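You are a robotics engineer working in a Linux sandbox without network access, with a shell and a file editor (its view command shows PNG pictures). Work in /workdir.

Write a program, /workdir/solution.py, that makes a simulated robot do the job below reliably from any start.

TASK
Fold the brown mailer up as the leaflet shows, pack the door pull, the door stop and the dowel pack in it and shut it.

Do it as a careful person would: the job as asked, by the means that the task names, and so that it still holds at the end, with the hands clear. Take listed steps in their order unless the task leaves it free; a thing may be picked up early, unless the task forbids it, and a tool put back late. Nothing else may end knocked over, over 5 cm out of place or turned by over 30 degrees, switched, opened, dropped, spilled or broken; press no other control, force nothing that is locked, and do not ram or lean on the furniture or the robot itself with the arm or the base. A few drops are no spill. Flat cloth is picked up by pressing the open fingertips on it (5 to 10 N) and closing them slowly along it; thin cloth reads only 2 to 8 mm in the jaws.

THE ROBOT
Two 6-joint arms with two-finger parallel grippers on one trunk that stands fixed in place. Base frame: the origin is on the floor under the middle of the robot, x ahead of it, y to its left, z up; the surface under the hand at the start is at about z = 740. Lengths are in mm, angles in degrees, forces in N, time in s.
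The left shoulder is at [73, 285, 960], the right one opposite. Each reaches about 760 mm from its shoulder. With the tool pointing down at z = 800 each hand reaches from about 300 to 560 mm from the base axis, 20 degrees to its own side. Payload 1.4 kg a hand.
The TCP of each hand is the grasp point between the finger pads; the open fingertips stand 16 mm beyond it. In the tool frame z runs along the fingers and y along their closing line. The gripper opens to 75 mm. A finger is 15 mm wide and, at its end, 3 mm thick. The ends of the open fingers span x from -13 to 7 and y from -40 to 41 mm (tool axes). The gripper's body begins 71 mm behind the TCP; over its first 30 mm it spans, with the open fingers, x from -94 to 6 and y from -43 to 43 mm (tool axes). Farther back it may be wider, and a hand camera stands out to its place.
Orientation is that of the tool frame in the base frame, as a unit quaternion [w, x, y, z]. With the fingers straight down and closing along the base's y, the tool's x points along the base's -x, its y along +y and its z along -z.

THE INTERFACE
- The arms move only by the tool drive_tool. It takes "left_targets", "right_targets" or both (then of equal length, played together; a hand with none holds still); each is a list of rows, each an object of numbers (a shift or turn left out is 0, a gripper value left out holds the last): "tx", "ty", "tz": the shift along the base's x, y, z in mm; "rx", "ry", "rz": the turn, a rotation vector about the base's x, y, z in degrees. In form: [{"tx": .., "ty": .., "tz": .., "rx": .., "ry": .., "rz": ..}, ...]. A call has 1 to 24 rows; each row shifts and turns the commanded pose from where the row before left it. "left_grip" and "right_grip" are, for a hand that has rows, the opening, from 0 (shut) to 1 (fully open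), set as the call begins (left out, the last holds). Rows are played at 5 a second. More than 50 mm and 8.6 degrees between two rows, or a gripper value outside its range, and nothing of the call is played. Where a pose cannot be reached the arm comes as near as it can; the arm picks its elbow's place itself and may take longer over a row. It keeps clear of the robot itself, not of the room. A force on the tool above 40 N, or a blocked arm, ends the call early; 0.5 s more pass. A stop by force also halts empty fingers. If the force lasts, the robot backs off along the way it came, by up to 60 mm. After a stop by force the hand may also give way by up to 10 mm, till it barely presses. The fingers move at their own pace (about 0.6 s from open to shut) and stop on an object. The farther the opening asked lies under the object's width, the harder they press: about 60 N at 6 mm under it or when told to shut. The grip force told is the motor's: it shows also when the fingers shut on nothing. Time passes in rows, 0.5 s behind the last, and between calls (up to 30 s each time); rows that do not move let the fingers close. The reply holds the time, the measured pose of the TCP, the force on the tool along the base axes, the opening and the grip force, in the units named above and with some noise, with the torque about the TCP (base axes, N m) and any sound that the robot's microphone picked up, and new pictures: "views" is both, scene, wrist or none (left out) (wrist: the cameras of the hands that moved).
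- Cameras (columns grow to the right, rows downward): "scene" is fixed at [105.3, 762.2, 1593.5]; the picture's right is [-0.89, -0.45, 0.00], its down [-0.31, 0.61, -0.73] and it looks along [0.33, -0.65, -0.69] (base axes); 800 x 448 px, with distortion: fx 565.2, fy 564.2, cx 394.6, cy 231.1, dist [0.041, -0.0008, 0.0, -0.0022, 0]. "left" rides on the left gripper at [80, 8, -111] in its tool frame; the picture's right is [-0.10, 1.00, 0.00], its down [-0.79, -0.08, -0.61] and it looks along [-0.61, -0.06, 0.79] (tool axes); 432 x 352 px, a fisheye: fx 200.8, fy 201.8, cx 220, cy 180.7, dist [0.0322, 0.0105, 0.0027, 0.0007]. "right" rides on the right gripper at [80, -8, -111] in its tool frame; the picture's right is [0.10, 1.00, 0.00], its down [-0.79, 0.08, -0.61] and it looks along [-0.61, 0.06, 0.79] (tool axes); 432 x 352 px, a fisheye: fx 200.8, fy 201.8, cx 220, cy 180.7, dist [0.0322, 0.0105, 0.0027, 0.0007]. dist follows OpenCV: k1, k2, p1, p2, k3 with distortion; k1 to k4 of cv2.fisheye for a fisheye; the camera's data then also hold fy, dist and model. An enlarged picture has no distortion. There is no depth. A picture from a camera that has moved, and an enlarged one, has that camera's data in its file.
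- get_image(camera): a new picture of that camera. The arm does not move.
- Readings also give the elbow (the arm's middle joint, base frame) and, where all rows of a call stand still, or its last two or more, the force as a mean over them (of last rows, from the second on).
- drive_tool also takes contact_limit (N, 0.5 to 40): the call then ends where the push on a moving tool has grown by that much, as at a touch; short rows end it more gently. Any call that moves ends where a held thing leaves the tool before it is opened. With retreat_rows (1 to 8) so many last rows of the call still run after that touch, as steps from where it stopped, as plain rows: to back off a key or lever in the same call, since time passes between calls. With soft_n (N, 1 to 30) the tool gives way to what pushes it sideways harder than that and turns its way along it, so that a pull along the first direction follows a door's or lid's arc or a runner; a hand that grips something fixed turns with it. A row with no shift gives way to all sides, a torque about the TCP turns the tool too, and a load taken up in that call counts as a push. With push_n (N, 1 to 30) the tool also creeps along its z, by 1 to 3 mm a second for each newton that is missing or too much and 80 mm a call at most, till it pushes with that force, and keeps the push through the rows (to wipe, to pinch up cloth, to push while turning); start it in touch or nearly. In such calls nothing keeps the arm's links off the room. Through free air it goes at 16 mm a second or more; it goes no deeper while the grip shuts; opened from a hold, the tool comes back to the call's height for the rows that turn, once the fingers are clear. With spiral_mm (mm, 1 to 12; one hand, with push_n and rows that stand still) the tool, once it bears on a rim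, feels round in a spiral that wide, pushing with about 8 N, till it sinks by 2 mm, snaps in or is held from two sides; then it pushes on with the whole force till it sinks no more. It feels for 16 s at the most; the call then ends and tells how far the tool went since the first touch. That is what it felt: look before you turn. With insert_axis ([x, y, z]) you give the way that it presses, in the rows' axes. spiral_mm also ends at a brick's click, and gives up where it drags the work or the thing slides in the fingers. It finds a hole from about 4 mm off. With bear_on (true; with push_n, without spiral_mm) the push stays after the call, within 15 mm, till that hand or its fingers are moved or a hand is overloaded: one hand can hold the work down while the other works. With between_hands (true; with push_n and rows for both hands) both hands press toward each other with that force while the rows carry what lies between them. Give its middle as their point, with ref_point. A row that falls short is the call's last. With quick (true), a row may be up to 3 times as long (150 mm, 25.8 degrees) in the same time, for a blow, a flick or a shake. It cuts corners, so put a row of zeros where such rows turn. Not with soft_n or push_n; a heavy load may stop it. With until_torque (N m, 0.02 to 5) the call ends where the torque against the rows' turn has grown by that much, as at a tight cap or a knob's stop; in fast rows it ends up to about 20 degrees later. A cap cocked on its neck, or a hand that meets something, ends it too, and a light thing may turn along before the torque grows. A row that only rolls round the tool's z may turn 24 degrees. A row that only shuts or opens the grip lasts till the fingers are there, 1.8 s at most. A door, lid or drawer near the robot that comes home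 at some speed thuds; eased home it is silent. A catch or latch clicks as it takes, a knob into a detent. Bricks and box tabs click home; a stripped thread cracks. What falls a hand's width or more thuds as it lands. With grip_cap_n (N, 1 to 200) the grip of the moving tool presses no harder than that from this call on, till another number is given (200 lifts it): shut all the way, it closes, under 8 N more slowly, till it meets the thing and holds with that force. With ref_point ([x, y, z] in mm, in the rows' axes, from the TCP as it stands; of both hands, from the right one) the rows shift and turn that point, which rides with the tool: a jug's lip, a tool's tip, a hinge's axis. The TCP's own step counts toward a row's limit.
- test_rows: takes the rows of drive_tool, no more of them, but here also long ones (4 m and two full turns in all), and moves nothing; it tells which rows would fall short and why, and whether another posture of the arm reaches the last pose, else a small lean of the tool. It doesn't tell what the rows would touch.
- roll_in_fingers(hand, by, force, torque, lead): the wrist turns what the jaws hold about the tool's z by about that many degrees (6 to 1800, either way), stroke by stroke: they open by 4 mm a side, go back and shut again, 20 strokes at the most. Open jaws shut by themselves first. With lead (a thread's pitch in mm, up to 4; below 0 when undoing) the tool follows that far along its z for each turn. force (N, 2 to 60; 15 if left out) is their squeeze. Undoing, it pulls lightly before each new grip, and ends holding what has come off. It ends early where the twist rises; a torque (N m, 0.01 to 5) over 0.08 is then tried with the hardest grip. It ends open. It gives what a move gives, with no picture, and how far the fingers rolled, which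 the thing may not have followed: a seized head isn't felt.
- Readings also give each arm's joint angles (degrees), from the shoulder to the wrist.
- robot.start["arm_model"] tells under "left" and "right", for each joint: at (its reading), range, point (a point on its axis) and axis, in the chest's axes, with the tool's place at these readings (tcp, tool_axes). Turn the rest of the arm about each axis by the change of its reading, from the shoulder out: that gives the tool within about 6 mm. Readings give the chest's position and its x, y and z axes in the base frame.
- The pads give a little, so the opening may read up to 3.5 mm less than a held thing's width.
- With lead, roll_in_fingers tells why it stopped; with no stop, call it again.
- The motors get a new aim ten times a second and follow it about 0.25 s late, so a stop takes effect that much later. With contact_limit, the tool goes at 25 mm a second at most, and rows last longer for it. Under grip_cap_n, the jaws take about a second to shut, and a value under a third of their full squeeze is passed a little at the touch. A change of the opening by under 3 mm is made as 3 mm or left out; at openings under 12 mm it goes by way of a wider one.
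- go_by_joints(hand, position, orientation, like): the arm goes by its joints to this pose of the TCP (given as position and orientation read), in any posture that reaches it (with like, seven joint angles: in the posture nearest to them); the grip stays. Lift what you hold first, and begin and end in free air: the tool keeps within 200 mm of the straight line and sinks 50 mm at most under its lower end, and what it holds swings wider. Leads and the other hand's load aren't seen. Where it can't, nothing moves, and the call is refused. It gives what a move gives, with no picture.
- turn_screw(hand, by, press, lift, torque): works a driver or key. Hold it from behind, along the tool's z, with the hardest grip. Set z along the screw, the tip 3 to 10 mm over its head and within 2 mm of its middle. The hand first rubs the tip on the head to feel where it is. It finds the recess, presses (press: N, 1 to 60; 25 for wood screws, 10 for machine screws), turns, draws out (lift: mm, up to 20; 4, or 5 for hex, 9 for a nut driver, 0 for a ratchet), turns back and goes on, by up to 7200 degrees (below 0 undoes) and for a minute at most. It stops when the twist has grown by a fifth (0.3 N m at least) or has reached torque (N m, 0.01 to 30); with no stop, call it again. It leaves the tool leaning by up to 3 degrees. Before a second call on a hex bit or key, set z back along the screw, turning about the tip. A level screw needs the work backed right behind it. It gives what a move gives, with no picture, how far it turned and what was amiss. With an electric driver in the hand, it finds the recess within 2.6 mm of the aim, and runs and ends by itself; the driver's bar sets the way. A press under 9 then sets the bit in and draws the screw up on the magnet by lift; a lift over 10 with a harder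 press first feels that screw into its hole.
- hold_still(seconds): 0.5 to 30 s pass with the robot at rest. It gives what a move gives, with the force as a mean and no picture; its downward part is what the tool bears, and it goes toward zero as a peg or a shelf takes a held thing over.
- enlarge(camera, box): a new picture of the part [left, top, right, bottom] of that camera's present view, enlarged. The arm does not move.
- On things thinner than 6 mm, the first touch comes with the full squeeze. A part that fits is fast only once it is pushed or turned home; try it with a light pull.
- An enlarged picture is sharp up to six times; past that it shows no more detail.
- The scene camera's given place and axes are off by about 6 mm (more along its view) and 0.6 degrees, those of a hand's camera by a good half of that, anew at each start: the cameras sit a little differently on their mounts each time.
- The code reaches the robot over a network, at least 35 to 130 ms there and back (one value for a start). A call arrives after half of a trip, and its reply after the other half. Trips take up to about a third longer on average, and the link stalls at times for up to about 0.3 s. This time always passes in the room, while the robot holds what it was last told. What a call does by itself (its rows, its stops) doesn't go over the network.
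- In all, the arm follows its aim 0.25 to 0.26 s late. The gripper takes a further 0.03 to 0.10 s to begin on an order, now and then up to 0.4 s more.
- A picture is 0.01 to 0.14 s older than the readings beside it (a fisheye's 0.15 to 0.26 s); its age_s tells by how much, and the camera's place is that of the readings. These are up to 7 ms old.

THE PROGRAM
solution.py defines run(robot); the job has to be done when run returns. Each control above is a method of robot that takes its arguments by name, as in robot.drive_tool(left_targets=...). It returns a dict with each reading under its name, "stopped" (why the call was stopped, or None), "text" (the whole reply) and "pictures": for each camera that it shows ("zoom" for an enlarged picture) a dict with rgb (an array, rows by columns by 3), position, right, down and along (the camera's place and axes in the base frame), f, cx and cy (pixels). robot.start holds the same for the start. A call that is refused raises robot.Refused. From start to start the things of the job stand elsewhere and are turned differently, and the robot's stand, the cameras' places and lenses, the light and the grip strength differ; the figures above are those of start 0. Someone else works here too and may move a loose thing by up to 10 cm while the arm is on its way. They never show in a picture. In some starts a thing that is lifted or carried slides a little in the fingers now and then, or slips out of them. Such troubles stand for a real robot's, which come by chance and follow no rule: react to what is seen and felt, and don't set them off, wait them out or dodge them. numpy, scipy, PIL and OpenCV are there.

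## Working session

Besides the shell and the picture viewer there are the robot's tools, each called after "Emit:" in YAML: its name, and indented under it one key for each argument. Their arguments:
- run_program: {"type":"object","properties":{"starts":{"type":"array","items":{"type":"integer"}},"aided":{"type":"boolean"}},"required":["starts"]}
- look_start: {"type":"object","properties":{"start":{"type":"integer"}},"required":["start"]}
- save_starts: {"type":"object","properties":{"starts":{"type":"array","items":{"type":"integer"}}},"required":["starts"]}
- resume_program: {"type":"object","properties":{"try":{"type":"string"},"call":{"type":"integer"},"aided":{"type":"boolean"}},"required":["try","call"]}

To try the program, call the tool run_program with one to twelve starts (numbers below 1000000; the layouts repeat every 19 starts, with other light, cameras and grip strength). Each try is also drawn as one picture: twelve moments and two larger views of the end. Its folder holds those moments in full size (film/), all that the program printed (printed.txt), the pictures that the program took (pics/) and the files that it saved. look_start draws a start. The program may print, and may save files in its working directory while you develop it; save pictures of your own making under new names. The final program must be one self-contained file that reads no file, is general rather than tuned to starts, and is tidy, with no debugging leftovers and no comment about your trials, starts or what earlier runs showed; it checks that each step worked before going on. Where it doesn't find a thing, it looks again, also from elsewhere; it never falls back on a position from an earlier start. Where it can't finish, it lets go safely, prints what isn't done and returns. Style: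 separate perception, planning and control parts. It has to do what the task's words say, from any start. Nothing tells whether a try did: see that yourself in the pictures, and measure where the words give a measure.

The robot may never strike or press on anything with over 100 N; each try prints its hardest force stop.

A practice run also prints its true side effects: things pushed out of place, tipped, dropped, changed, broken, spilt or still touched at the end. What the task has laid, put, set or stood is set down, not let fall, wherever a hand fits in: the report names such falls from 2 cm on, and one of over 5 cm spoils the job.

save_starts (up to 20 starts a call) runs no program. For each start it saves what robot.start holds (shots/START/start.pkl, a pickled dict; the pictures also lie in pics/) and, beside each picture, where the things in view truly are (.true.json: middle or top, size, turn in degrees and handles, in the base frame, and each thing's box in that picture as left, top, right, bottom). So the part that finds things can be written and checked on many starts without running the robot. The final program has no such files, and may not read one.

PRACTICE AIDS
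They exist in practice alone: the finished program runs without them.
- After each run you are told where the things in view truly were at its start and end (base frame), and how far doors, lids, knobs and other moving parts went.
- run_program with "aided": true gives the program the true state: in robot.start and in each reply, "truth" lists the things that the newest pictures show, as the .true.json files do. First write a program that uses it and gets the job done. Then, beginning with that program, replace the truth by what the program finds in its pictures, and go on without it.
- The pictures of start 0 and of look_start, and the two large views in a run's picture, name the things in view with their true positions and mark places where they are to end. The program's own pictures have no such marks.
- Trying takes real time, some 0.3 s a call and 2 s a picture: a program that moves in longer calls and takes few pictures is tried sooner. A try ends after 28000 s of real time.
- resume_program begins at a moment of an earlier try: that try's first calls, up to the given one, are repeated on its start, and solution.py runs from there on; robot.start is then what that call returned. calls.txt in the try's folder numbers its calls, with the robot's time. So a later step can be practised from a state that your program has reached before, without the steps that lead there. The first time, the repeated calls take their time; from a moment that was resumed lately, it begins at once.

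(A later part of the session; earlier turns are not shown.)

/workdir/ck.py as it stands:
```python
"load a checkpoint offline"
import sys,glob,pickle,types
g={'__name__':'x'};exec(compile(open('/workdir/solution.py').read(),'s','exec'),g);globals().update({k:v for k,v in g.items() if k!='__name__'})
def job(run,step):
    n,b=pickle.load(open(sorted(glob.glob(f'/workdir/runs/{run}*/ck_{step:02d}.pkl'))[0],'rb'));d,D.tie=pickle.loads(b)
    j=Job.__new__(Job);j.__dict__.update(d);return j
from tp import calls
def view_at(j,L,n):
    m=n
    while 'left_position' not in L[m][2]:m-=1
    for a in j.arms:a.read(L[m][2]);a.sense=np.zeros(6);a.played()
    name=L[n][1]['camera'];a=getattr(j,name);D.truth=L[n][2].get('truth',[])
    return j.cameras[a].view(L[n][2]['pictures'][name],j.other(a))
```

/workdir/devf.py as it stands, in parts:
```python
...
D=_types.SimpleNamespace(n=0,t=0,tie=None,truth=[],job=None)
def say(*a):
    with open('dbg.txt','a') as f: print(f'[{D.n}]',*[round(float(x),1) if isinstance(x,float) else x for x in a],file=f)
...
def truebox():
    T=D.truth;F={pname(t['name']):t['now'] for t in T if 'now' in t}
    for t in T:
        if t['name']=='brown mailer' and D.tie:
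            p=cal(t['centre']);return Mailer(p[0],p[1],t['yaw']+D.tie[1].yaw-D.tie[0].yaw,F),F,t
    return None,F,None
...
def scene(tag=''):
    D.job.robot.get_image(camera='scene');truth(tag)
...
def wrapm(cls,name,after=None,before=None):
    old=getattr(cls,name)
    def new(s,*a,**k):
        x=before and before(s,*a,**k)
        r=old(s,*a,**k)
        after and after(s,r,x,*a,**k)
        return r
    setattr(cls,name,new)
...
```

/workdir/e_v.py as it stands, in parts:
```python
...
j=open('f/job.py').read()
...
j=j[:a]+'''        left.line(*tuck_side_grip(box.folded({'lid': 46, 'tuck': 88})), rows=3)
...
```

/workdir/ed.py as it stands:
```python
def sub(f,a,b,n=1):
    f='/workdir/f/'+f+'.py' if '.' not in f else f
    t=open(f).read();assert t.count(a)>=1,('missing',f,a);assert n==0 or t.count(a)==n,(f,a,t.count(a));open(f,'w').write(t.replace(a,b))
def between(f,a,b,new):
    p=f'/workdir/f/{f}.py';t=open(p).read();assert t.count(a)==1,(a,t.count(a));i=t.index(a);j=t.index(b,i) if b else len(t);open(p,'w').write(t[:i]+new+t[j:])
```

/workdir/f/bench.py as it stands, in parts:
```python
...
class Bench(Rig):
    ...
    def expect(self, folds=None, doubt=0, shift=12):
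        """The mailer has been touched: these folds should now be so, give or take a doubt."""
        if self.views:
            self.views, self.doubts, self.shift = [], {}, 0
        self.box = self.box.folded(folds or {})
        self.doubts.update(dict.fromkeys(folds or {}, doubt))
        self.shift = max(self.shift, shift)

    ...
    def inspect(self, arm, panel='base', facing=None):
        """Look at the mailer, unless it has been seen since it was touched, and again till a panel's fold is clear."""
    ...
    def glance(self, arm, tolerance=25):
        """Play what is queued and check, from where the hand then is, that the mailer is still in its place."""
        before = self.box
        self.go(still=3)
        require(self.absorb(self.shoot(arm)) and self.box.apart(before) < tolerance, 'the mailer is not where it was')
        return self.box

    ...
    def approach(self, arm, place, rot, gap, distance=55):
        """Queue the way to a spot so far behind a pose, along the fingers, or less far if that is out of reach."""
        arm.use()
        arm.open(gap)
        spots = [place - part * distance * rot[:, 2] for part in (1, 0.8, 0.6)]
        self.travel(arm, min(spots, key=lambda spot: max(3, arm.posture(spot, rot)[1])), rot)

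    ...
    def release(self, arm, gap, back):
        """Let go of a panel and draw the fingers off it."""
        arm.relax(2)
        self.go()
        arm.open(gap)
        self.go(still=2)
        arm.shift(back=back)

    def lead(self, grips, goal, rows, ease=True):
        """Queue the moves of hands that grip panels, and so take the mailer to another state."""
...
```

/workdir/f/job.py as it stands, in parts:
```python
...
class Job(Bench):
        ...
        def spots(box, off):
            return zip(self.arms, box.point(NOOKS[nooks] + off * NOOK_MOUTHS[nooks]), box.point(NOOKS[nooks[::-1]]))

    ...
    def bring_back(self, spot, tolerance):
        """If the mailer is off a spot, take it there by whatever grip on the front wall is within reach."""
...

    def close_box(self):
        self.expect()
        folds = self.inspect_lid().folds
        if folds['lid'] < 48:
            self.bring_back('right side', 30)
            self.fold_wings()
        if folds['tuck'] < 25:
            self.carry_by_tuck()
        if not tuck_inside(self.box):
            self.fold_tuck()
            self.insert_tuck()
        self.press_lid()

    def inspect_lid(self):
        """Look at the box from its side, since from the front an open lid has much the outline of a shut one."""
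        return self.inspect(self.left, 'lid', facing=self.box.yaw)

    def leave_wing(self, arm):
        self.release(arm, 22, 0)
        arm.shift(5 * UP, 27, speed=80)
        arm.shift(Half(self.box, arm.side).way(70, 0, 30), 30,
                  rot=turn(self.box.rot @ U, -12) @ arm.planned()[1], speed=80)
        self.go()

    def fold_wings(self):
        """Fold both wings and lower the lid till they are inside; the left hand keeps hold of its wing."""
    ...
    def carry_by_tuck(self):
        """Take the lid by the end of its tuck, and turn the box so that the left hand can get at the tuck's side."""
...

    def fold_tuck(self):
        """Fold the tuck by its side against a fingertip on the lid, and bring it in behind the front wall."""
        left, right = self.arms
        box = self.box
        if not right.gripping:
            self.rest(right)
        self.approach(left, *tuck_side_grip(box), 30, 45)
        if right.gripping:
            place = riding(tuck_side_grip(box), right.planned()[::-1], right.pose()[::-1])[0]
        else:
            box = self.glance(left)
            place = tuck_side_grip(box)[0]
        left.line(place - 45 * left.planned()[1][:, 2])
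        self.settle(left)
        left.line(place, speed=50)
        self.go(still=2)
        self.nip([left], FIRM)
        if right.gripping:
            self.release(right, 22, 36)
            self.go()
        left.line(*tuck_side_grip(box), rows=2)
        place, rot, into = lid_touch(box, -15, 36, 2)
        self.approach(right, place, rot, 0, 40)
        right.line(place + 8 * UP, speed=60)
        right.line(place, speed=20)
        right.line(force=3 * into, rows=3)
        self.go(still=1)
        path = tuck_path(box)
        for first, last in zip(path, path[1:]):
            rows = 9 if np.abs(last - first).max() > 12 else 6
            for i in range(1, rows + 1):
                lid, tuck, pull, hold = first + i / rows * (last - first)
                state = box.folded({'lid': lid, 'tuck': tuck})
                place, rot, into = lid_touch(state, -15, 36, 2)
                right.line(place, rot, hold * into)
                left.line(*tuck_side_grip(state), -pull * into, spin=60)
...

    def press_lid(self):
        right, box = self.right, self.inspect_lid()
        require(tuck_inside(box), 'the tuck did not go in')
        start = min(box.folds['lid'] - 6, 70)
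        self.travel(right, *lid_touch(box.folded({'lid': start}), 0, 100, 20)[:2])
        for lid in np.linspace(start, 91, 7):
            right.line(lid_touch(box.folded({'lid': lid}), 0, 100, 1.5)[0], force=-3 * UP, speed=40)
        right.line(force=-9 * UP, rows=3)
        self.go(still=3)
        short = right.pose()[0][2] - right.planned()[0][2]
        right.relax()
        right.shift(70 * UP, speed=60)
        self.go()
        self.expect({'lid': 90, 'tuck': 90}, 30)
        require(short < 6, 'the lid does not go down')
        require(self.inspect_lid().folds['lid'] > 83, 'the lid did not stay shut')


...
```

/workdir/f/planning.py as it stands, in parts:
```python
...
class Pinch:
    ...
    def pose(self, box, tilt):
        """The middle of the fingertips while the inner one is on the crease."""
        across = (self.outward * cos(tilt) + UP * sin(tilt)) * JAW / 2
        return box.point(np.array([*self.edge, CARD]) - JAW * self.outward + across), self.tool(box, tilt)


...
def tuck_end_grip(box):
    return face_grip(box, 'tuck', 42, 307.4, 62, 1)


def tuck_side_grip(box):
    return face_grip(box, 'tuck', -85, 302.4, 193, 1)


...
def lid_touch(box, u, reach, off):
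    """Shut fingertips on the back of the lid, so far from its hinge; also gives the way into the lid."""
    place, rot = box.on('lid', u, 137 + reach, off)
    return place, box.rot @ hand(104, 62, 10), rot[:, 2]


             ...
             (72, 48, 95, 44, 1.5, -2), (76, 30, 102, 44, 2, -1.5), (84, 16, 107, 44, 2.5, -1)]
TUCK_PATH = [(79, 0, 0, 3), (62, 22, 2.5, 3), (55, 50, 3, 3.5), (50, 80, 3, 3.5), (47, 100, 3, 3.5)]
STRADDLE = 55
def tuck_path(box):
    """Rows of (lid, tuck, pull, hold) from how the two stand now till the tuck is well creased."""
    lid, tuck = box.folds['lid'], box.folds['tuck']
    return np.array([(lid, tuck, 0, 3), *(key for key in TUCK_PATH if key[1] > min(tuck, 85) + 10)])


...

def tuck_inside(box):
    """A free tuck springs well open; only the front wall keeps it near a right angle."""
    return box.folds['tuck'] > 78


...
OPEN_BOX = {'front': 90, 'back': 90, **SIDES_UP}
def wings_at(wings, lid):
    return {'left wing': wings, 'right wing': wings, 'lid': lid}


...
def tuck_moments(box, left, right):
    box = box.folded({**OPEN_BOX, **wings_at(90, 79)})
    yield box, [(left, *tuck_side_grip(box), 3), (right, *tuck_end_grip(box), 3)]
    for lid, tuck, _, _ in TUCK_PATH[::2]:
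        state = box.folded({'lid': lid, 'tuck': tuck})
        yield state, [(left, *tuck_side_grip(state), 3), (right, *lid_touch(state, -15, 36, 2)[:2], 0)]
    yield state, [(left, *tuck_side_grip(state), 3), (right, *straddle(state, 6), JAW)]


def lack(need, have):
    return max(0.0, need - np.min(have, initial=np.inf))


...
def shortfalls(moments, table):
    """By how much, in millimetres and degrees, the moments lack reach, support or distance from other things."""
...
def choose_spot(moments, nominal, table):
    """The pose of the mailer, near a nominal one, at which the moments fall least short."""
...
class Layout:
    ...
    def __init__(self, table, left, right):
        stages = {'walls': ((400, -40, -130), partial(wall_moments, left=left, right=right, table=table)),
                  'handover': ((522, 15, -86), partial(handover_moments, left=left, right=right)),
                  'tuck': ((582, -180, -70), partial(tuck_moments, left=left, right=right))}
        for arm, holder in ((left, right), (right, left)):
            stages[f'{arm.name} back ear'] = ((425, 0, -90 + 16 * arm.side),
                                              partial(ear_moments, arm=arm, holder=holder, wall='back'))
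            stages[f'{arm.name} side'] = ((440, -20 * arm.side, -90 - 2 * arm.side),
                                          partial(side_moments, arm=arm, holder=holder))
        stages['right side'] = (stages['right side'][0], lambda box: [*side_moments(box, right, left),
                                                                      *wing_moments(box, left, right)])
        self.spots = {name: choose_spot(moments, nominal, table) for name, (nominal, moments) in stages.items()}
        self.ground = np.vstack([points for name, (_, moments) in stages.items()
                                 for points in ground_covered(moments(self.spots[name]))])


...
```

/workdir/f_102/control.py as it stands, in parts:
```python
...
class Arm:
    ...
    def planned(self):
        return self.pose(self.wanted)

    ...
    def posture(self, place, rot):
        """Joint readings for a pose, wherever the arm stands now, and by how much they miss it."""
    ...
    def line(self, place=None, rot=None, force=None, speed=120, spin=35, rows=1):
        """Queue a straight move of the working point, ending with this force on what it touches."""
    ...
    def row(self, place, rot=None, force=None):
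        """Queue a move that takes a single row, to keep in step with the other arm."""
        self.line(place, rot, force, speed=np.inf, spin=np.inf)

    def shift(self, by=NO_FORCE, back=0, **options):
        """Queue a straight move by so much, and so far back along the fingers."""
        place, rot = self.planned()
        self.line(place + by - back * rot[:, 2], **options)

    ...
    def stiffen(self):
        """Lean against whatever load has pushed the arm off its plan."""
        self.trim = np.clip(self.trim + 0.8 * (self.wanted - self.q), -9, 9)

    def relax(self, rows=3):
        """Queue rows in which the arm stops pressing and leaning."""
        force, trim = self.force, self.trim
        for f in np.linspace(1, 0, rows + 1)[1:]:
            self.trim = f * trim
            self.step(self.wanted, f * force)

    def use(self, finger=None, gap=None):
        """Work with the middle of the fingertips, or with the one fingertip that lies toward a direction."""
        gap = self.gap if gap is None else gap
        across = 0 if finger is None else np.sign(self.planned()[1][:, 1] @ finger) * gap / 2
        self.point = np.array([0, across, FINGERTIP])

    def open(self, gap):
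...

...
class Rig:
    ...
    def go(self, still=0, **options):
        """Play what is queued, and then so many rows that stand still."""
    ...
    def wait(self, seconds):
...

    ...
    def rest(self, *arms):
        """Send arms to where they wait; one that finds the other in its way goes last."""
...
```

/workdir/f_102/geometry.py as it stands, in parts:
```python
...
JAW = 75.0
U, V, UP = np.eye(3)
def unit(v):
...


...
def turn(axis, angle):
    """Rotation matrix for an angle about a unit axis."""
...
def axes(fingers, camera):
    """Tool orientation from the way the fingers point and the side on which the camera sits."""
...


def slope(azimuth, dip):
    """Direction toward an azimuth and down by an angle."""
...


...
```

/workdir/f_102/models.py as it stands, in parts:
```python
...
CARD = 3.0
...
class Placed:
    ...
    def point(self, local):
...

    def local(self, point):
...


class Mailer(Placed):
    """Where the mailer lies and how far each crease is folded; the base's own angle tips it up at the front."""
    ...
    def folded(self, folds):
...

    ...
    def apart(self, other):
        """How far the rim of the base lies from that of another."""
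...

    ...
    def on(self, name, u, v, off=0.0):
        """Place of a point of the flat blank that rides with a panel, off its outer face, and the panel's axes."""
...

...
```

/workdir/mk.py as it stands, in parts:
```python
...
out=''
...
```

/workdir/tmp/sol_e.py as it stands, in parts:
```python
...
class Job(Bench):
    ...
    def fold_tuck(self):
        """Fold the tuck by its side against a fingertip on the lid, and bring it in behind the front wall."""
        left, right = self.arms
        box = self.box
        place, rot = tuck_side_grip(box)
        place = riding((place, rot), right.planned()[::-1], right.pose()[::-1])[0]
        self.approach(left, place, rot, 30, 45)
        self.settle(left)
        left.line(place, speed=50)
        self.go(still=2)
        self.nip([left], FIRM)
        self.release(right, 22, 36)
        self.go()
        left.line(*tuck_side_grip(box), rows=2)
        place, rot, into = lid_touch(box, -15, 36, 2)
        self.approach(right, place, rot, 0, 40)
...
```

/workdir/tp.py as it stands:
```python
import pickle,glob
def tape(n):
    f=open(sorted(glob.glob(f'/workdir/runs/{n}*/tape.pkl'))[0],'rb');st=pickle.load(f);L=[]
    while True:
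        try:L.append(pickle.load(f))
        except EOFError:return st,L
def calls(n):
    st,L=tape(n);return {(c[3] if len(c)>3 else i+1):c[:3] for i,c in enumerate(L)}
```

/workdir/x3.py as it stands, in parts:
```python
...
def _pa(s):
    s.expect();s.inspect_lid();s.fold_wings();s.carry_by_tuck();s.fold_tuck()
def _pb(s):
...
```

```bash
cd /workdir && cat > t_v2.py <<'EOF'
from ck import *
import sol
np.set_printoptions(precision=1,suppress=True,linewidth=200)
def push(box,depth,u=-55,lean=14,gap=64):
    front=box.on('tuck',u,261.4+depth,CARD/2)[0]
    across=box.rot@slope(90,-lean)
    return front+gap/2*across,turn(across,8)@box.rot@axes(slope(90,90-lean),U)
def stop(box,away=0):return box.point((-45,72+away,52)),box.rot@axes(slope(2,10),-V)
def push_moments(box,left,right):
    box=box.folded({**OPEN_BOX,**wings_at(90,45),'tuck':60})
    yield box,[(left,*tuck_side_grip(box),3)]
    yield box,[(left,*stop(box,20),0)]
    yield box,[(left,*stop(box),0),(right,*push(box,52),64)]
for run in ('102_start20','099_start22','099_start27','099_start33'):
  try:j=job(run,19)
  except Exception as e:print(run,e);continue
  L,R=j.arms;L.use();R.use()
  spot=j.layout.spots['tuck'];print(run,spot.x,spot.y,spot.yaw)
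  for x,y,yaw in ((582,-180,-70),(570,-160,-70),(560,-150,-70),(550,-150,-75),(560,-130,-70),(570,-140,-70),(540,-120,-70),(560,-160,-64),(570,-160,-76),(550,-100,-70),(520,-100,-70)):
    b=Mailer(x,y,yaw)
    st=b.folded({**OPEN_BOX,**wings_at(90,45),'tuck':60})
    q,miss=L.posture(*stop(st,20));q2,m2=L.posture(*tuck_side_grip(st));q3,m3=L.posture(*tuck_side_grip(st.folded({'lid':79,'tuck':0})))
    print((x,y,yaw),f'tuck {sum(shortfalls(tuck_moments(b,L,R),j.table)):.0f} push {sum(shortfalls(push_moments(b,L,R),j.table)):.0f}',q,f'{miss:.0f}',q2,f'{m2:.0f}',q3,f'{m3:.0f}')
EOF
sed -i 's/    yield state, \[(left, \*tuck_side_grip(state), 3), (right, \*straddle(state, 6), JAW)\]//' f/planning.py && python3 mk.py >/dev/null && python3 t_v2.py
```

```text
102_start20 582 -180 -70
(582, -180, -70) tuck 0 push 23 [ 23.2 102.9  13.3 -13.2  46.8  79.5] 12 [ 29.   60.5  85.  -51.   35.4  70.8] 0 [ 32.   73.8  85.5 -74.5  38.1 104. ] 0
(570, -160, -70) tuck 0 push 0 [ 21.6  96.9  26.3 -19.6  43.3  78.8] 0 [ 27.6  57.3  92.1 -54.7  34.   70.5] 0 [ 30.6  71.4  92.4 -79.3  36.8 104.2] 0
(560, -150, -70) tuck 3 push 0 [ 21.   89.7  41.7 -27.6  42.7  78.6] 0 [ 27.1  55.3  96.7 -57.2  33.4  70.4] 0 [ 30.1  70.1  96.7 -82.3  36.3 104.2] 0
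(550, -150, -75) tuck 25 push 0 [ 21.   97.1  25.5 -17.3  37.9  76.6] 0 [ 25.9  56.3  93.9 -54.3  27.3  69.1] 0 [ 28.6  70.9  94.7 -82.   29.8 105.3] 0
(560, -130, -70) tuck 16 push 6 [ 19.1  87.3  46.8 -29.8  40.9  77.9] 0 [ 24.9  54.1  99.4 -58.3  31.2  70. ] 0 [ 27.9  69.3  99.5 -84.5  34.  104.6] 0
(570, -140, -70) tuck 2 push 8 [ 19.7  92.5  35.5 -23.9  41.5  78.1] 0 [ 25.5  56.   95.  -56.   31.8  70.1] 0 [ 28.5  70.5  95.3 -81.6  34.6 104.5] 0
(540, -120, -70) tuck 49 push 0 [ 18.7  81.2  60.6 -37.4  40.5  77.7] 0 [ 24.7  51.1 106.4 -62.3  31.1  70. ] 0 [ 27.9  66.9 106.2 -88.   33.9 103.8] 2
(560, -160, -64) tuck 3 push 0 [ 22.6  82.9  57.6 -38.4  50.1  81.1] 0 [ 30.5  53.6 101.1 -60.9  42.8  71.8] 0 [ 34.1  68.9  99.7 -83.3  46.2 103.1] 0
(570, -160, -76) tuck 16 push 47 [ 21.6 102.5  13.3 -11.1  40.7  76.8] 18 [ 25.7  60.4  84.6 -48.8  26.1  68.8] 0 [ 28.2  73.8  86.2 -76.7  28.4 105.6] 0
(550, -100, -70) tuck 49 push 2 [ 16.5  82.1  58.3 -35.3  38.3  76.7] 0 [ 21.8  51.2 105.8 -61.4  28.2  69.4] 0 [ 24.8  67.  105.9 -88.   30.8 104.1] 2
(520, -100, -70) tuck 99 push 0 [ 17.3  76.2  72.5 -43.8  39.1  77.1] 0 [ 23.3  47.9 114.1 -66.6  29.7  69.7] 0 [ 26.4  62.8 114.  -88.   31.9 100.6] 10
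099_start22 582 -180 -70
(582, -180, -70) tuck 0 push 71 [ 21.5 102.8  13.9 -12.6  46.2  76.1] 11 [ 27.3  60.2  85.7 -50.3  34.8  67.3] 0 [ 30.2  73.6  86.3 -74.   37.5 100.5] 0
(570, -160, -70) tuck 4 push 68 [ 19.8  96.3  27.8 -19.5  42.7  75.4] 0 [ 25.9  57.   92.9 -54.1  33.4  67. ] 0 [ 28.9  71.2  93.2 -78.6  36.1 100.7] 0
(560, -150, -70) tuck 11 push 64 [ 19.2  89.4  42.7 -27.3  42.1  75.2] 0 [ 25.3  55.   97.4 -56.5  32.8  66.9] 0 [ 28.4  69.8  97.5 -81.6  35.6 100.7] 0
(550, -150, -75) tuck 33 push 77 [ 19.3  96.5  27.  -17.1  37.4  73.2] 0 [ 24.2  56.   94.7 -53.5  26.7  65.5] 0 [ 26.9  70.6  95.6 -81.3  29.1 101.8] 0
(560, -130, -70) tuck 22 push 71 [ 17.4  87.   47.8 -29.4  40.3  74.5] 0 [ 23.1  53.8 100.2 -57.6  30.6  66.5] 0 [ 26.1  69.  100.3 -83.9  33.4 101.1] 0
(570, -140, -70) tuck 9 push 79 [ 18.   92.1  36.7 -23.6  40.9  74.7] 0 [ 23.7  55.7  95.8 -55.3  31.3  66.6] 0 [ 26.7  70.3  96.2 -81.   33.9 101. ] 0
(540, -120, -70) tuck 54 push 48 [ 17.   80.9  61.4 -36.9  39.9  74.3] 0 [ 23.   50.8 107.1 -61.6  30.5  66.5] 0 [ 26.1  67.  106.9 -88.   33.3 100.7] 1
(560, -160, -64) tuck 1 push 14 [ 20.8  82.6  58.5 -38.   49.5  77.7] 0 [ 28.8  53.3 101.9 -60.3  42.2  68.3] 0 [ 32.3  68.7 100.5 -82.7  45.5  99.7] 0
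(570, -160, -76) tuck 24 push 127 [ 19.9 102.4  13.9 -10.5  40.1  73.4] 18 [ 24.   60.1  85.3 -48.   25.6  65.2] 0 [ 26.5  73.5  87.  -75.9  27.7 102. ] 0
(550, -100, -70) tuck 54 push 75 [ 14.7  81.8  59.2 -34.8  37.7  73.4] 0 [ 20.1  50.9 106.6 -60.6  27.7  65.8] 0 [ 23.1  67.  106.7 -88.   30.2 101. ] 1
(520, -100, -70) tuck 102 push 40 [ 15.6  75.9  73.3 -43.3  38.6  73.7] 0 [ 21.5  47.6 114.8 -65.8  29.1  66.1] 0 [ 24.7  62.9 114.7 -88.   31.3  97.5] 9
099_start27 582 -180 -70
(582, -180, -70) tuck 0 push 25 [ 20.  103.   13.  -13.6  45.5  80.8] 12 [ 25.8  60.7  84.5 -51.6  34.   72.3] 0 [ 28.8  74.   84.9 -75.   36.8 105.6] 0
(570, -160, -70) tuck 11 push 0 [ 18.4  97.5  25.  -19.5  41.9  80.2] 0 [ 24.4  57.5  91.7 -55.3  32.6  72.1] 0 [ 27.4  71.7  91.8 -79.8  35.5 105.7] 0
(560, -150, -70) tuck 19 push 0 [ 17.8  90.1  40.9 -27.8  41.3  79.9] 0 [ 23.8  55.5  96.2 -57.8  32.   72. ] 0 [ 27.   70.3  96.2 -82.8  35.  105.8] 0
(550, -150, -75) tuck 40 push 0 [ 17.8  97.7  24.1 -17.2  36.5  77.9] 0 [ 22.7  56.6  93.5 -55.1  25.9  70.7] 0 [ 25.4  71.2  94.2 -82.7  28.5 106.9] 0
(560, -130, -70) tuck 34 push 0 [ 15.9  87.6  46.1 -30.   39.5  79.2] 0 [ 21.6  54.3  98.9 -58.9  29.8  71.5] 0 [ 24.7  69.5  99.  -85.1  32.7 106.1] 0
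(570, -140, -70) tuck 17 push 0 [ 16.5  92.9  34.6 -24.   40.1  79.4] 0 [ 22.2  56.2  94.6 -56.6  30.4  71.6] 0 [ 25.3  70.8  94.8 -82.1  33.3 106. ] 0
(540, -120, -70) tuck 67 push 0 [ 15.5  81.5  60.  -37.7  39.1  79. ] 0 [ 21.5  51.3 105.9 -62.9  29.7  71.5] 0 [ 24.7  67.  105.7 -88.   32.5 105. ] 3
(560, -160, -64) tuck 5 push 0 [ 19.4  83.1  57.  -38.6  48.7  82.4] 0 [ 27.2  53.8 100.7 -61.4  41.4  73.3] 0 [ 30.9  69.1  99.2 -83.7  44.9 104.6] 0
(570, -160, -76) tuck 32 push 49 [ 18.4 102.7  13.  -11.5  39.4  78.2] 19 [ 22.5  60.7  84.1 -49.5  24.7  70.4] 0 [ 25.   74.1  85.6 -77.3  27.1 107.2] 0
(550, -100, -70) tuck 68 push 0 [ 13.2  82.4  57.7 -35.5  36.9  78. ] 0 [ 18.6  51.5 105.4 -61.9  26.8  70.8] 0 [ 21.6  67.  105.5 -88.   29.5 105.3] 3
(520, -100, -70) tuck 112 push 0 [ 14.1  76.4  72.  -44.1  37.7  78.4] 0 [ 20.   48.1 113.7 -67.2  28.2  71.2] 0 [ 23.2  62.9 113.5 -88.   30.5 101.8] 10
099_start33 list index out of range
```

```bash
cd /workdir && cat > e_v.py <<'EOF'
from ed import *
between('planning','TUCK_PATH = [','def tuck_inside','''CREASE_PATH = [(79, 0, 0, 3), (62, 22, 2.5, 3), (55, 50, 3, 3.5), (50, 80, 3, 3.5), (47, 100, 3, 3.5)]
INSERT_PATH = [(46, 90, 48, 2), (48, 122, 45, 2.5), (58, 122, 45, 2.5), (67, 118, 45, 2.5)]
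STRADDLE = 64


def crease_path(box):
    """Keys of (lid, tuck, pull, hold) from how the two stand now till the tuck is well creased."""
    lid, tuck = box.folds['lid'], box.folds['tuck']
    return [(lid, tuck, 0, 3), *(key for key in CREASE_PATH if key[1] > min(tuck, 85) + 10)]


def insert_path(box):
    """Keys of (lid, tuck, depth, push) from how the two stand now till the tuck is behind the front wall."""
    return [(box.folds['lid'], box.folds['tuck'], 52, 0), *INSERT_PATH]


def through(keys, rows):
    """So many rows from each key to the next."""
    return np.vstack([np.linspace(first, last, rows + 1)[1:] for first, last in zip(keys, keys[1:])])


def tuck_push(box, depth):
    """Open fingers astride the tuck's crease, one tip so far down the tuck; also gives the way to the lid's hinge."""
    tip, across = box.on('tuck', -55, 261.4 + depth, CARD / 2)[0], box.rot @ slope(90, -14)
    rot = turn(across, 8) @ box.rot @ axes(slope(90, 76), U)
    return tip + STRADDLE / 2 * across, rot, unit(box.on('lid', -55, 137)[0] - tip)


def back_stop(box, away):
    """Shut fingers whose straight edge lies along the back wall."""
    return box.point((-45, 72 + away, 52)), box.rot @ axes(slope(1, 10), -V)


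''')
between('planning','    for lid, tuck, _, _ in TUCK_PATH[::2]:','def lack(','''    for lid, tuck, _, _ in CREASE_PATH[::2]:
        state = box.folded({'lid': lid, 'tuck': tuck})
        yield state, [(left, *tuck_side_grip(state), 3), (right, *lid_touch(state, -15, 36, 2)[:2], 0)]
    yield state, [(left, *back_stop(state, 18), 0), (right, *tuck_push(state, 45)[:2], STRADDLE)]


''')
sub('planning',"((582, -180, -70), partial(tuck_moments","((565, -172, -64), partial(tuck_moments")
between('job',"        path = tuck_path(box)",'    def press_lid','''        for i, (lid, tuck, pull, hold) in enumerate(through(crease_path(box), 9), 1):
            state = box.folded({'lid': lid, 'tuck': tuck})
            place, rot, into = lid_touch(state, -15, 36, 2)
            right.line(place, rot, hold * into)
            left.line(*tuck_side_grip(state), -pull * into, spin=60)
            if i % 3 == 0:
                self.go(still=1)
                left.stiffen()
        self.wait(6)
        eased_off = {'lid': 43, 'tuck': 62}
        left.relax()
        left.line(*tuck_side_grip(box.folded(eased_off)), spin=40)
        right.relax()
        right.shift(back=60, speed=80)
        self.go()
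        self.release(left, 12, 50)
        self.go()
        self.expect(eased_off, 15)

    def insert_tuck(self):
        """With the left hand as a stop behind the box, push the tuck round till it clears the front wall, and down."""
        left, right = self.arms
        self.approach(right, *tuck_push(self.box, 52)[:2], STRADDLE, 45)
        box = self.glance(right)
        self.approach(left, *back_stop(box, 18), 0, 0)
        left.line(*back_stop(box, -2), speed=30)
        self.go(still=1)
        self.expect(shift=6)
        box = self.glance(right)
        right.line(*tuck_push(box, 52)[:2], speed=60)
        for i, (lid, tuck, depth, push) in enumerate(through(insert_path(box), 6), 1):
            place, rot, way = tuck_push(box.folded({'lid': lid, 'tuck': tuck}), depth)
            right.line(place, rot, push * way)
            if i % 3 == 0:
                self.go(still=1)
                right.stiffen()
        right.relax()
        right.shift(box.rot @ (0, -8, 2), speed=30)
        right.open(JAW)
        self.go(still=1)
        right.shift(back=70, speed=80)
        left.line(*back_stop(box, 15), speed=60)
        left.shift(back=90)
        self.go()
        self.expect({'lid': 66, 'tuck': 100}, 25, 20)

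''')
EOF
python3 e_v.py
cat >> x3.py <<'EOF'
def _spot(s):
    s.layout.spots['tuck']=b=choose_spot(partial(tuck_moments,left=s.left,right=s.right),(565,-172,-64),s.table);say('spot',b.x,b.y,b.yaw)
wrapm(Job,'fold_wings',before=_spot)
EOF
python3 mk.py 102_start20:19 x3.py && python3 - <<'EOF'
from ck import *
j=job('102_start20',19)
for a in j.arms:a.use()
b=choose_spot(partial(tuck_moments,left=j.left,right=j.right),(565,-172,-64),j.table);print(b.x,b.y,b.yaw,sum(shortfalls(tuck_moments(b,j.left,j.right),j.table)))
j.box=box=b.folded({**OPEN_BOX,**wings_at(90,43),'tuck':60})
L,R=j.arms
for a,p in((L,tuck_side_grip(box)),(R,lid_touch(box,-15,36,2)[:2])):
    a.wanted=a.posture(p[0]-55*p[1][:,2],p[1])[0]
j.approach(R,*tuck_push(box,52)[:2],64,45);print(len(R.queue))
j.approach(L,*back_stop(box,18),0,0);print(len(L.queue),[box.local(L.pose(q)[0]).round() for q in L.queue[::3]])
EOF
```

```text
resume 102_start20 call 439
565 -172 -64 0.16810870858220825
20
13 [array([-140.,  -54.,  146.]), array([-130.,   33.,  149.]), array([-102.,   94.,  124.]), array([-56.,  92.,  66.]), array([-41.,  86.,  42.])]
```

Emit:
resume_program:
  try: "102_start20"
  call: 439
  aided: true

```text
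start 20: the program ran to its end; ended at 1188 s after 87 calls; force stops 0; side effects: none; picture: runs/105_start20/film.png
truly, at the start (base frame, mm): brown mailer middle [341.0, -116.0, 741.0], turned -99.0 degrees; door pull middle [368.0, 265.0, 748.0], turned -38.0 degrees; brown mailer inside top [345.0, -116.0, 743.0], turned -99.0 degrees; door stop middle [454.0, -393.0, 748.0], turned 13.0 degrees; dowel pack middle [397.0, -544.0, 748.0], turned 112.0 degrees; brown mailer left front ear middle [265.0, 32.0, 741.0], turned to -0.0 degrees (shut 90.0, open 0.0); brown mailer right inner wall middle [305.0, -337.0, 741.0], turned to 0.0 degrees (shut 90.0, open 0.0); brown mailer right wall top middle [312.0, -298.0, 741.0], turned to 0.0 degrees (shut 90.0, open 0.0); brown mailer left outer wall middle [365.0, 27.0, 741.0], turned to 0.0 degrees (shut 90.0, open 0.0); brown mailer right outer wall middle [318.0, -259.0, 741.0], turned to -0.0 degrees (shut 90.0, open 0.0); brown mailer left wall top middle [371.0, 67.0, 741.0], turned to 0.0 degrees (shut 90.0, open 0.0); brown mailer front wall middle [243.0, -99.0, 741.0], turned to 0.0 degrees (shut 90.0, open 0.0); brown mailer right front ear middle [222.0, -232.0, 741.0], turned to -0.0 degrees (shut 90.0, open 0.0); brown mailer left inner wall middle [378.0, 105.0, 741.0], turned to 0.0 degrees (shut 90.0, open 0.0); brown mailer right back ear middle [418.0, -264.0, 741.0], turned to 0.0 degrees (shut 90.0, open 0.0); brown mailer left back ear middle [461.0, 0.0, 741.0], turned to 0.0 degrees (shut 90.0, open 0.0)
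truly, at the end (base frame, mm): brown mailer middle [569.0, -175.0, 741.0], turned -61.0 degrees; door pull middle [542.0, -183.0, 751.0], turned 118.0 degrees; brown mailer inside top [573.0, -173.0, 743.0], turned -61.0 degrees; door stop middle [571.0, -147.0, 751.0], turned -76.0 degrees; dowel pack middle [622.0, -201.0, 751.0], turned -60.0 degrees; brown mailer tuck flap middle [523.0, -201.0, 844.0], turned to 105.2 degrees (shut 90.0, open 0.0); brown mailer left wall top middle [518.0, -83.0, 815.0], turned to 89.5 degrees (shut 90.0, open 0.0); brown mailer left outer wall middle [517.0, -80.0, 778.0], turned to 89.6 degrees (shut 90.0, open 0.0); brown mailer lid middle [578.0, -171.0, 845.0], turned to 60.2 degrees (shut 90.0, open 0.0); brown mailer left lid wing middle [518.0, -92.0, 822.0], turned to 88.6 degrees (shut 90.0, open 0.0); brown mailer front wall middle [513.0, -206.0, 778.0], turned to 89.9 degrees (shut 90.0, open 0.0); brown mailer back wall middle [625.0, -144.0, 778.0], turned to 90.1 degrees (shut 90.0, open 0.0); brown mailer right lid wing middle [613.0, -263.0, 822.0], turned to 88.6 degrees (shut 90.0, open 0.0); brown mailer right wall top middle [620.0, -267.0, 815.0], turned to 90.1 degrees (shut 90.0, open 0.0); brown mailer right front ear middle [590.0, -284.0, 777.0], turned to 89.6 degrees (shut 90.0, open 0.0); brown mailer right inner wall middle [618.0, -264.0, 779.0], turned to 89.3 degrees (shut 90.0, open 0.0)
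truly, parts that move: brown mailer left front ear turns from 90 (shut) to 0 (open) degrees: -0 at the start, -0 to -0 on the way, -0 at the end; brown mailer right inner wall turns from 90 (shut) to 0 (open) degrees: 0 at the start, 0 to 89.3 on the way, 89.3 at the end; brown mailer right wall top turns from 90 (shut) to 0 (open) degrees: 0 at the start, 0 to 90.3 on the way, 90.1 at the end; brown mailer left outer wall turns from 90 (shut) to 0 (open) degrees: 0 at the start, 0 to 89.6 on the way, 89.6 at the end; brown mailer right outer wall turns from 90 (shut) to 0 (open) degrees: -0 at the start, -0 to 89.6 on the way, 89.6 at the end; brown mailer left wall top turns from 90 (shut) to 0 (open) degrees: 0 at the start, 0 to 89.7 on the way, 89.5 at the end; brown mailer front wall turns from 90 (shut) to 0 (open) degrees: 0 at the start, 0 to 90.4 on the way, 89.9 at the end; brown mailer right front ear turns from 90 (shut) to 0 (open) degrees: -0 at the start, -0 to 89.6 on the way, 89.6 at the end
```

```bash
cd /workdir && cat runs/105_start20/dbg.txt | sed -e 's/back=9[01] front=90//; s/[LR][iot]=[89][0-9] //g' | cut -c1-200
```

```text
[440] resume left off by [ 48.5  -5.6  22.1 -49.6 -39.9 -39.3]
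[441] resume right off by [-0.  -0.  -0.2 -0.3 -0.2  0. ]
[441] == 19 shut a  t=1041 cpu=0
[443] see lid/126 q 0.95 435 22 -86 d [-0.8 -1. ] -0.1 Lw=-6(-1)
[443] spot 565 -172 -64
[447] see lid/202 q 0.91 435 22 -86 d [-0.2 -1.1] -0.2 Lw=-4(-1)
[459] see q 0.92 530 16 -85 d [-1.8  1. ] -0.2 lid=41(39) Rw=94(88) Lw=90(89)
[470] STOP None ['left hand out of reach, approached as far as the arm can: row 1 (row 1: joint 4 at its end (1 is at the shoulder); short by 12.0 mm and 1.0 degrees)']
[498]  TRUE 570 -168 -64.0 tilt 0  Lw=88 lid=46 Rw=88 tuck=56
[498]    true door pull [ 544.5 -174.6  751. ] yaw 114.0 tilt 0 in box [ -5.6 -26.1  11. ] 179.0
[498]    true door stop [ 572.9 -141.   751. ] yaw -79.0 tilt 0 in box [-23.2  14.1  11. ] -14.0
[498]    true dowel pack [ 622.9 -195.1  751. ] yaw -63.0 tilt 0 in box [47.4 35.3 11. ] 2.0
[498] == 20 shut b  t=1160 cpu=4
[499] pre-insert TRUE 570 -168 -64.0 tilt 0  Lw=88 lid=46 Rw=88 tuck=56
[499]    true door pull [ 544.5 -174.6  751. ] yaw 114.0 tilt 0 in box [ -5.6 -26.1  11. ] 179.0
[499]    true door stop [ 572.9 -141.   751. ] yaw -79.0 tilt 0 in box [-23.2  14.1  11. ] -14.0
[499]    true dowel pack [ 622.9 -195.1  751. ] yaw -63.0 tilt 0 in box [47.4 35.3 11. ] 2.0
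[501] see q 0.98 570 -169 -63 d [ 0.3 -0.6] 0.5 lid=48(46) tuck=53(56) Rw=94(88) Lw=90(88)
[503] ins TRUE 569 -169 -63.0 tilt 0  Lw=88 lid=46 Rw=88 tuck=56
[503]     A [-47.7 -81.5 194.9] B [-46.5 -19.4 210.4] err [ 2.   3.1 -3.5] K [ -0.  -28.7 158.7] tip [ -0.  -93.6 143.7] L [-44.4  72.4  45.6]
[505] see q 1.00 570 -170 -63 d [0.5 0.1] 0.1 lid=48(46) tuck=52(56) Rw=94(88) Lw=90(88)
[507] ins TRUE 570 -169 -63.0 tilt 0  Lw=88 lid=46 Rw=88 tuck=69
[507]     A [-51.2 -73.  136.1] B [-51.2 -10.5 150.7] err [ 3.6 -1.6 -2.8] K [  0.  -28.7 158.7] tip [  0.  -88.2 128.8] L [-44.3  72.3  46. ]
[509] ins TRUE 571 -169 -62.0 tilt 0  Lw=88 lid=47 Rw=88 tuck=84
[509]     A [-52.9 -62.1 127.2] B [-51.7   0.4 141.7] err [ 3.4 -2.7 -2.3] K [  0.  -28.3 158.9] tip [  0.  -78.7 115.3] L [-43.2  73.5  46.3]
[511] ins TRUE 576 -167 -61.0 tilt 0  Lw=88 lid=47 Rw=88 tuck=95
[511]     A [-53.4 -55.3 120.5] B [-51.1   7.  135.8] err [ 4.2 -2.   0.4] K [  0.  -27.4 159.2] tip [ -0.  -68.4 106.7] L [-43.1  72.   46.6]
[513] ins TRUE 579 -164 -60.0 tilt 1  Lw=88 lid=47 Rw=88 tuck=108
[513]     A [-53.3 -43.4 115.8] B [-50.1  18.9 131.8] err [3.5 1.4 1.1] K [  0.  -27.1 159.3] tip [ -0.  -54.8  98.8] L [-41.3  72.   46.8]
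[515] ins TRUE 579 -164 -61.0 tilt 0  Lw=88 lid=50 Rw=88 tuck=111
[515]     A [-53.4 -46.3 107.7] B [-51.4  15.8 123.8] err [2.5 2.5 2. ] K [ -0.  -31.6 154.3] tip [ -0.  -53.6  91.4] L [-42.6  71.7  47. ]
[517] ins TRUE 579 -163 -61.0 tilt 0  Lw=88 lid=53 Rw=88 tuck=111
[517]     A [-52.8 -47.4 102. ] B [-50.8  14.7 118.3] err [2.4 4.2 5.7] K [  0.  -35.1 149.9] tip [ -0.  -53.3  85.8] L [-41.8  71.4  47.1]
[519] ins TRUE 579 -163 -61.0 tilt 0  Lw=89 lid=58 Rw=89 tuck=112
[519]     A [-53.8 -49.7  91.8] B [-51.8  12.4 108.7] err [1.5 4.9 4.2] K [  0.  -41.2 141.2] tip [  0.  -53.8  75.8] L [-41.7  71.4  47.2]
[521] ins TRUE 579 -163 -61.0 tilt 0  Lw=89 lid=60 Rw=89 tuck=115
[521]     A [-54.7 -47.5  87. ] B [-52.7  13.5 105. ] err [0.6 8.9 8.7] K [  0.  -43.5 137.3] tip [  0.  -49.3  70.9] L [-41.8  71.5  47.3]
[523] ins TRUE 578 -165 -60.0 tilt 0  Lw=89 lid=60 Rw=89 tuck=105
[523]     A [-55.4 -57.4  83.3] B [-52.1  14.7 103.3] err [2.7 9.8 4.1] K [ -0.  -44.2 136.1] tip [  0.  -60.7  71.6] L [-41.   71.6  47.9]
[525] ins TRUE 577 -165 -60.0 tilt 0  Lw=89 lid=60 Rw=89 tuck=105
[525]     A [-46.6 -80.6 144.4] B [-42.7  -8.2 162.5] err [ 2.4  3.  -3.2] K [ -0.  -44.2 136.1] tip [ -0.  -60.9  71.7] L [-127.1   87.3   63. ]
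[525] SETBACK the mailer cannot be made out ['_pb:3049', 'press_lid:2876', 'inspect_lid:2751', 'inspect:2074']
[525]  l tip [-131.9   89.8   63. ] err [ 1.7  4.3 -4.6] [-1.2  1.5  0.6] gap 0.0
[525]  r tip [-43.  -37.7 153.4] err [ 2.3  3.1 -3.2] [ 0.   0.2 -0.2] gap 74.7
[526]  TRUE 577 -165 -60.0 tilt 0  Lw=89 lid=60 Rw=89 tuck=105
[526]    true door pull [ 550.5 -173.5  751. ] yaw 118.0 tilt 0 in box [ -6.1 -27.5  11. ] 179.0
[526]    true door stop [ 578.8 -136.9  751. ] yaw -76.0 tilt 0 in box [-23.5  15.3  11. ] -15.0
[526]    true dowel pack [ 630.8 -190.   751. ] yaw -60.0 tilt 0 in box [48.4 33.7 11. ] 1.0
[526] cut short
```

```bash
cd /workdir && cat > e_v.py <<'EOF'
from ed import *
sub('planning','INSERT_PATH = [(46, 90, 48, 2), (48, 122, 45, 2.5), (58, 122, 45, 2.5), (67, 118, 45, 2.5)]',
 'INSERT_PATH = [(46, 90, 48, 2, 0), (48, 121, 45, 3, 0), (59, 121, 45, 3, 2), (70, 116, 44, 2.5, 3)]')
sub('planning','''    """Keys of (lid, tuck, depth, push) from how the two stand now till the tuck is behind the front wall."""
    return [(box.folds['lid'], box.folds['tuck'], 52, 0), *INSERT_PATH]''','''    """Keys of (lid, tuck, depth, push, weight) from how the two stand now till the tuck is behind the front wall."""
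    return [(box.folds['lid'], box.folds['tuck'], 52, 0, 0), *INSERT_PATH]''')
sub('planning','''    yield box, [(left, *tuck_side_grip(box), 3), (right, *tuck_end_grip(box), 3)]
''','''    place, rot = tuck_side_grip(box)
    for back in (40, 0):
        yield box, [(left, place - back * rot[:, 2], rot, 3), (right, *tuck_end_grip(box), 3)]
''')
between('job',"        for i, (lid, tuck, depth, push) in enumerate(",'    def press_lid','''        for i, (lid, tuck, depth, push, weight) in enumerate(through(insert_path(box), 6), 1):
            place, rot, way = tuck_push(box.folded({'lid': lid, 'tuck': tuck}), depth)
            right.row(place, rot, push * way - weight * UP)
            left.line(force=box.rot @ (0, -push, 0))
            if i % 3 == 0:
                self.go(still=1)
                for arm in self.arms:
                    arm.stiffen()
        for arm in self.arms:
            arm.relax()
        self.go()
        right.open(JAW)
        right.shift(box.rot @ (0, -6, 3), rows=2)
        right.shift(back=85, speed=80)
        left.line(*back_stop(box, 15), speed=60)
        left.shift(back=90)
        self.expect({'lid': 68, 'tuck': 98}, 25)
        self.glance(right)

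''')
sub('job','''        right.line(*tuck_push(box, 52)[:2], speed=60)
''','''        right.line(*tuck_push(box, 52)[:2], speed=60)
        self.go()
''')
between('job','    def close_box','    def leave_wing','''    def close_box(self):
        self.expect()
        box = self.inspect_lid()
        if wings_outside(box):
            self.bring_back('right side', 30)
            self.fold_wings()
        if box.folds['tuck'] < 25:
            self.carry_by_tuck()
        if not tuck_inside(self.box):
            if not ready_to_insert(self.box, self.layout.spots['tuck']):
                self.crease_tuck()
            self.insert_tuck()
        self.press_lid()

    def inspect_lid(self):
        """Look at the box from its side, since from the front an open lid has much the outline of a shut one."""
        if not self.views:
            self.rest(self.right)
        return self.inspect(self.left, 'lid', facing=self.box.yaw)

''')
sub('job','''    def fold_tuck(self):
        """Fold the tuck by its side against a fingertip on the lid, and bring it in behind the front wall."""
        left, right = self.arms
        box = self.box
        if not right.gripping:
            self.rest(right)
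''','''    def crease_tuck(self):
        """Fold the tuck by its side against a fingertip on the lid, so that it stays half folded."""
        left, right = self.arms
        box = self.box
''')
sub('job','''        left.line(*tuck_side_grip(box), rows=2)
''','''        left.line(*tuck_side_grip(box), rows=2)
        spot = self.layout.spots['tuck'].folded(box.folds)
        if box.apart(spot) > 12:
            self.lead({left: 'tuck'}, spot, 4 + int(box.apart(spot) / 6))
            self.go(still=2)
            box = spot
''')
sub('planning','''def tuck_inside(box):''','''def wings_outside(box):
    return box.folds['lid'] < 30 or box.folds['left wing'] + box.folds['right wing'] < 120


def ready_to_insert(box, spot):
    """Whether a fingertip can fold the tuck on without pushing the lid down before it."""
    return box.folds['lid'] < 53 and box.folds['tuck'] > 42 and box.apart(spot) < 30


def tuck_inside(box):''')
EOF
python3 e_v.py; sed -i 's/fold_tuck/crease_tuck/' x3.py; python3 mk.py && python3 - <<'EOF'
from ck import *
for run in ('102_start20','099_start22','099_start27','099_start23','099_start24','091_start19','091_start29','091_start30','091_start35'):
  j=job(run,5)
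  for a in j.arms:a.use()
  L,R=j.arms
  b=choose_spot(partial(tuck_moments,left=j.left,right=j.right),(568,-178,-64),j.table)
  box=b.folded({**OPEN_BOX,**wings_at(90,79)});p,r=tuck_side_grip(box)
  print(run,b.x,b.y,b.yaw,round(sum(shortfalls(tuck_moments(b,j.left,j.right),j.table))),L.posture(p-45*r[:,2],r)[0],L.posture(*back_stop(box,18))[0],R.posture(*tuck_end_grip(box))[0])
EOF
```

```text
Traceback (most recent call last):
  File "<stdin>", line 3, in <module>
  File "/workdir/ck.py", line 5, in job
    n,b=pickle.load(open(sorted(glob.glob(f'/workdir/runs/{run}*/ck_{step:02d}.pkl'))[0],'rb'));d,D.tie=pickle.loads(b)
                         ~~~~~~~~~~~~~~~~~~~~~~~~~~~~~~~~~~~~~~~~~~~~~~~~~~~~~~~~~~~~^^^
IndexError: list index out of range
```

```bash
cd /workdir && python3 - <<'EOF'
from ck import *
for run in ('099_start20','099_start22','099_start27','099_start23','099_start24','099_start33','091_start19','091_start29','091_start30','091_start35'):
  j=job(run,5)
  for a in j.arms:a.use()
  L,R=j.arms
  b=choose_spot(partial(tuck_moments,left=j.left,right=j.right),(568,-178,-64),j.table)
  box=b.folded({**OPEN_BOX,**wings_at(90,79)});p,r=tuck_side_grip(box)
  print(run,b.x,b.y,b.yaw,round(sum(shortfalls(tuck_moments(b,j.left,j.right),j.table))),L.posture(p-45*r[:,2],r)[0],L.posture(*back_stop(box,18))[0],R.posture(*tuck_end_grip(box))[0])
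EOF
python3 - <<'EOF'
from tp import calls
L=calls('105_start20')
for n in range(466,475):
    name,k,r=L[n];print(n,name,{a:len(b) for a,b in k.items() if 'targets' in a},r.get('left_joint angles'))
EOF
```

```text
099_start20 583 -193 -64 0 [ 32.1  69.8  97.9 -82.5  44.2 103.3] [ 24.7  96.5  27.7 -22.4  51.2  81.6] [ -18.5   40.6  137.3  -55.9   20.9 -110.7]
099_start22 553 -208 -70 1 [ 30.6  69.7  98.7 -82.5  37.9 100.5] [ 24.7 103.1  13.9 -13.4  46.5  76.9] [ -17.8   39.4  149.8  -75.5   25.2 -106.2]
099_start27 583 -193 -64 0 [ 28.9  70.   97.4 -82.9  42.9 104.8] [ 21.5  97.1  26.5 -22.3  49.8  82.9] [ -15.    41.4  135.9  -64.    23.3 -109.7]
099_start23 583 -178 -64 3 [ 28.5  69.3 100.1 -84.4  41.3 105.7] [ 21.5  92.9  35.5 -26.5  48.7  83.4] [ -13.8   41.6  137.9  -65.2   24.9 -111.3]
099_start24 538 -223 -70 8 [ 33.   69.4  99.9 -83.2  41.3 106.2] [ 26.3  94.7  31.9 -23.3  49.   83.5] [ -22.8   38.   151.8  -73.5   19.5 -109.9]
099_start33 583 -178 -64 1 [ 27.9  69.4  99.8 -83.4  42.6 103.2] [ 20.8  93.3  34.7 -24.9  49.7  80.7] [ -13.2   42.5  138.9  -70.5   22.8 -107.8]
091_start19 568 -178 -64 0 [ 26.6  67.8 105.3 -80.9  43.3 103.3] [ 19.2  86.9  49.2 -27.1  50.3  81.4] [ -10.5   40.   141.5  -68.4   23.8 -111.8]
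091_start29 598 -163 -64 2 [ 26.8  70.6  96.7 -83.8  39.7 102.8] [ 20.5 101.3  17.7 -17.7  47.7  79.4] [ -12.7   43.   136.   -67.4   23.3 -107.1]
091_start30 568 -178 -64 1 [ 27.1  68.2 105.3 -83.6  41.8 104.8] [ 19.7  87.3  49.  -29.7  48.8  82.8] [ -13.9   41.1  141.9  -68.8   20.6 -106.9]
091_start35 568 -178 -64 1 [ 28.5  68.6 104.3 -83.5  42.1 104.6] [ 21.1  87.7  48.  -29.5  49.   82.5] [ -14.8   40.6  143.1  -68.1   20.3 -110.6]
466 drive_tool {'right_targets': 23} [33.5, 1.0, 0.0, 153.2, -41.7, 123.4, 14.1]
467 drive_tool {'left_targets': 24} [30.6, 59.0, 0.0, 109.5, -82.3, 43.3, 103.6]
468 drive_tool {'left_targets': 7} [30.1, 66.7, 0.0, 106.2, -86.3, 42.0, 104.5]
469 drive_tool {'left_targets': 3} [30.1, 66.4, 0.0, 105.4, -87.0, 42.6, 104.4]
470 drive_tool {'left_targets': 3} [30.1, 66.4, 0.0, 105.4, -87.0, 42.6, 104.4]
471 drive_tool {'left_targets': 2} [30.1, 66.4, 0.0, 105.4, -87.0, 42.6, 104.4]
472 go_by_joints {} [30.1, 66.0, 0.0, 105.7, -87.1, 42.6, 103.8]
473 drive_tool {'left_targets': 3} [30.0, 66.2, 0.0, 106.1, -87.2, 41.8, 103.8]
474 drive_tool {'left_targets': 7} [34.9, 68.6, 0.0, 96.0, -79.1, 46.6, 103.7]
```

```bash
cd /workdir && sed -i 's/((565, -172, -64), partial(tuck_moments/((577, -186, -64), partial(tuck_moments/' f/planning.py && cat > x3.py <<'EOF'
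MAXSET=3
def _lg(s,*a,**k):
    if _sys._getframe(2).f_code.co_name in('insert_tuck',):
        scene('ins');b,F,t=truebox()
        if b:
            R=D.job.right;p,r=R.pose();g=R.gap/2*r[:,1]*np.sign(r[:,1]@b.rot[:,1])
            say('    A',b.local(p-g),'B',b.local(p+g),'err',(p-R.planned()[0])@b.rot,'K',b.local(b.on('tuck',0,261.4)[0]),'tip',b.local(b.on('tuck',0,328)[0]),'L',b.local(D.job.left.pose()[0]))
wrapm(Rig,'go',after=_lg)
def _spot(s):
    s.layout.spots['tuck']=b=choose_spot(partial(tuck_moments,left=s.left,right=s.right),(577,-186,-64),s.table);say('spot',b.x,b.y,b.yaw)
wrapm(Job,'fold_wings',before=_spot)
EOF
python3 mk.py 102_start20:19 x3.py
```

```text
resume 102_start20 call 439
```

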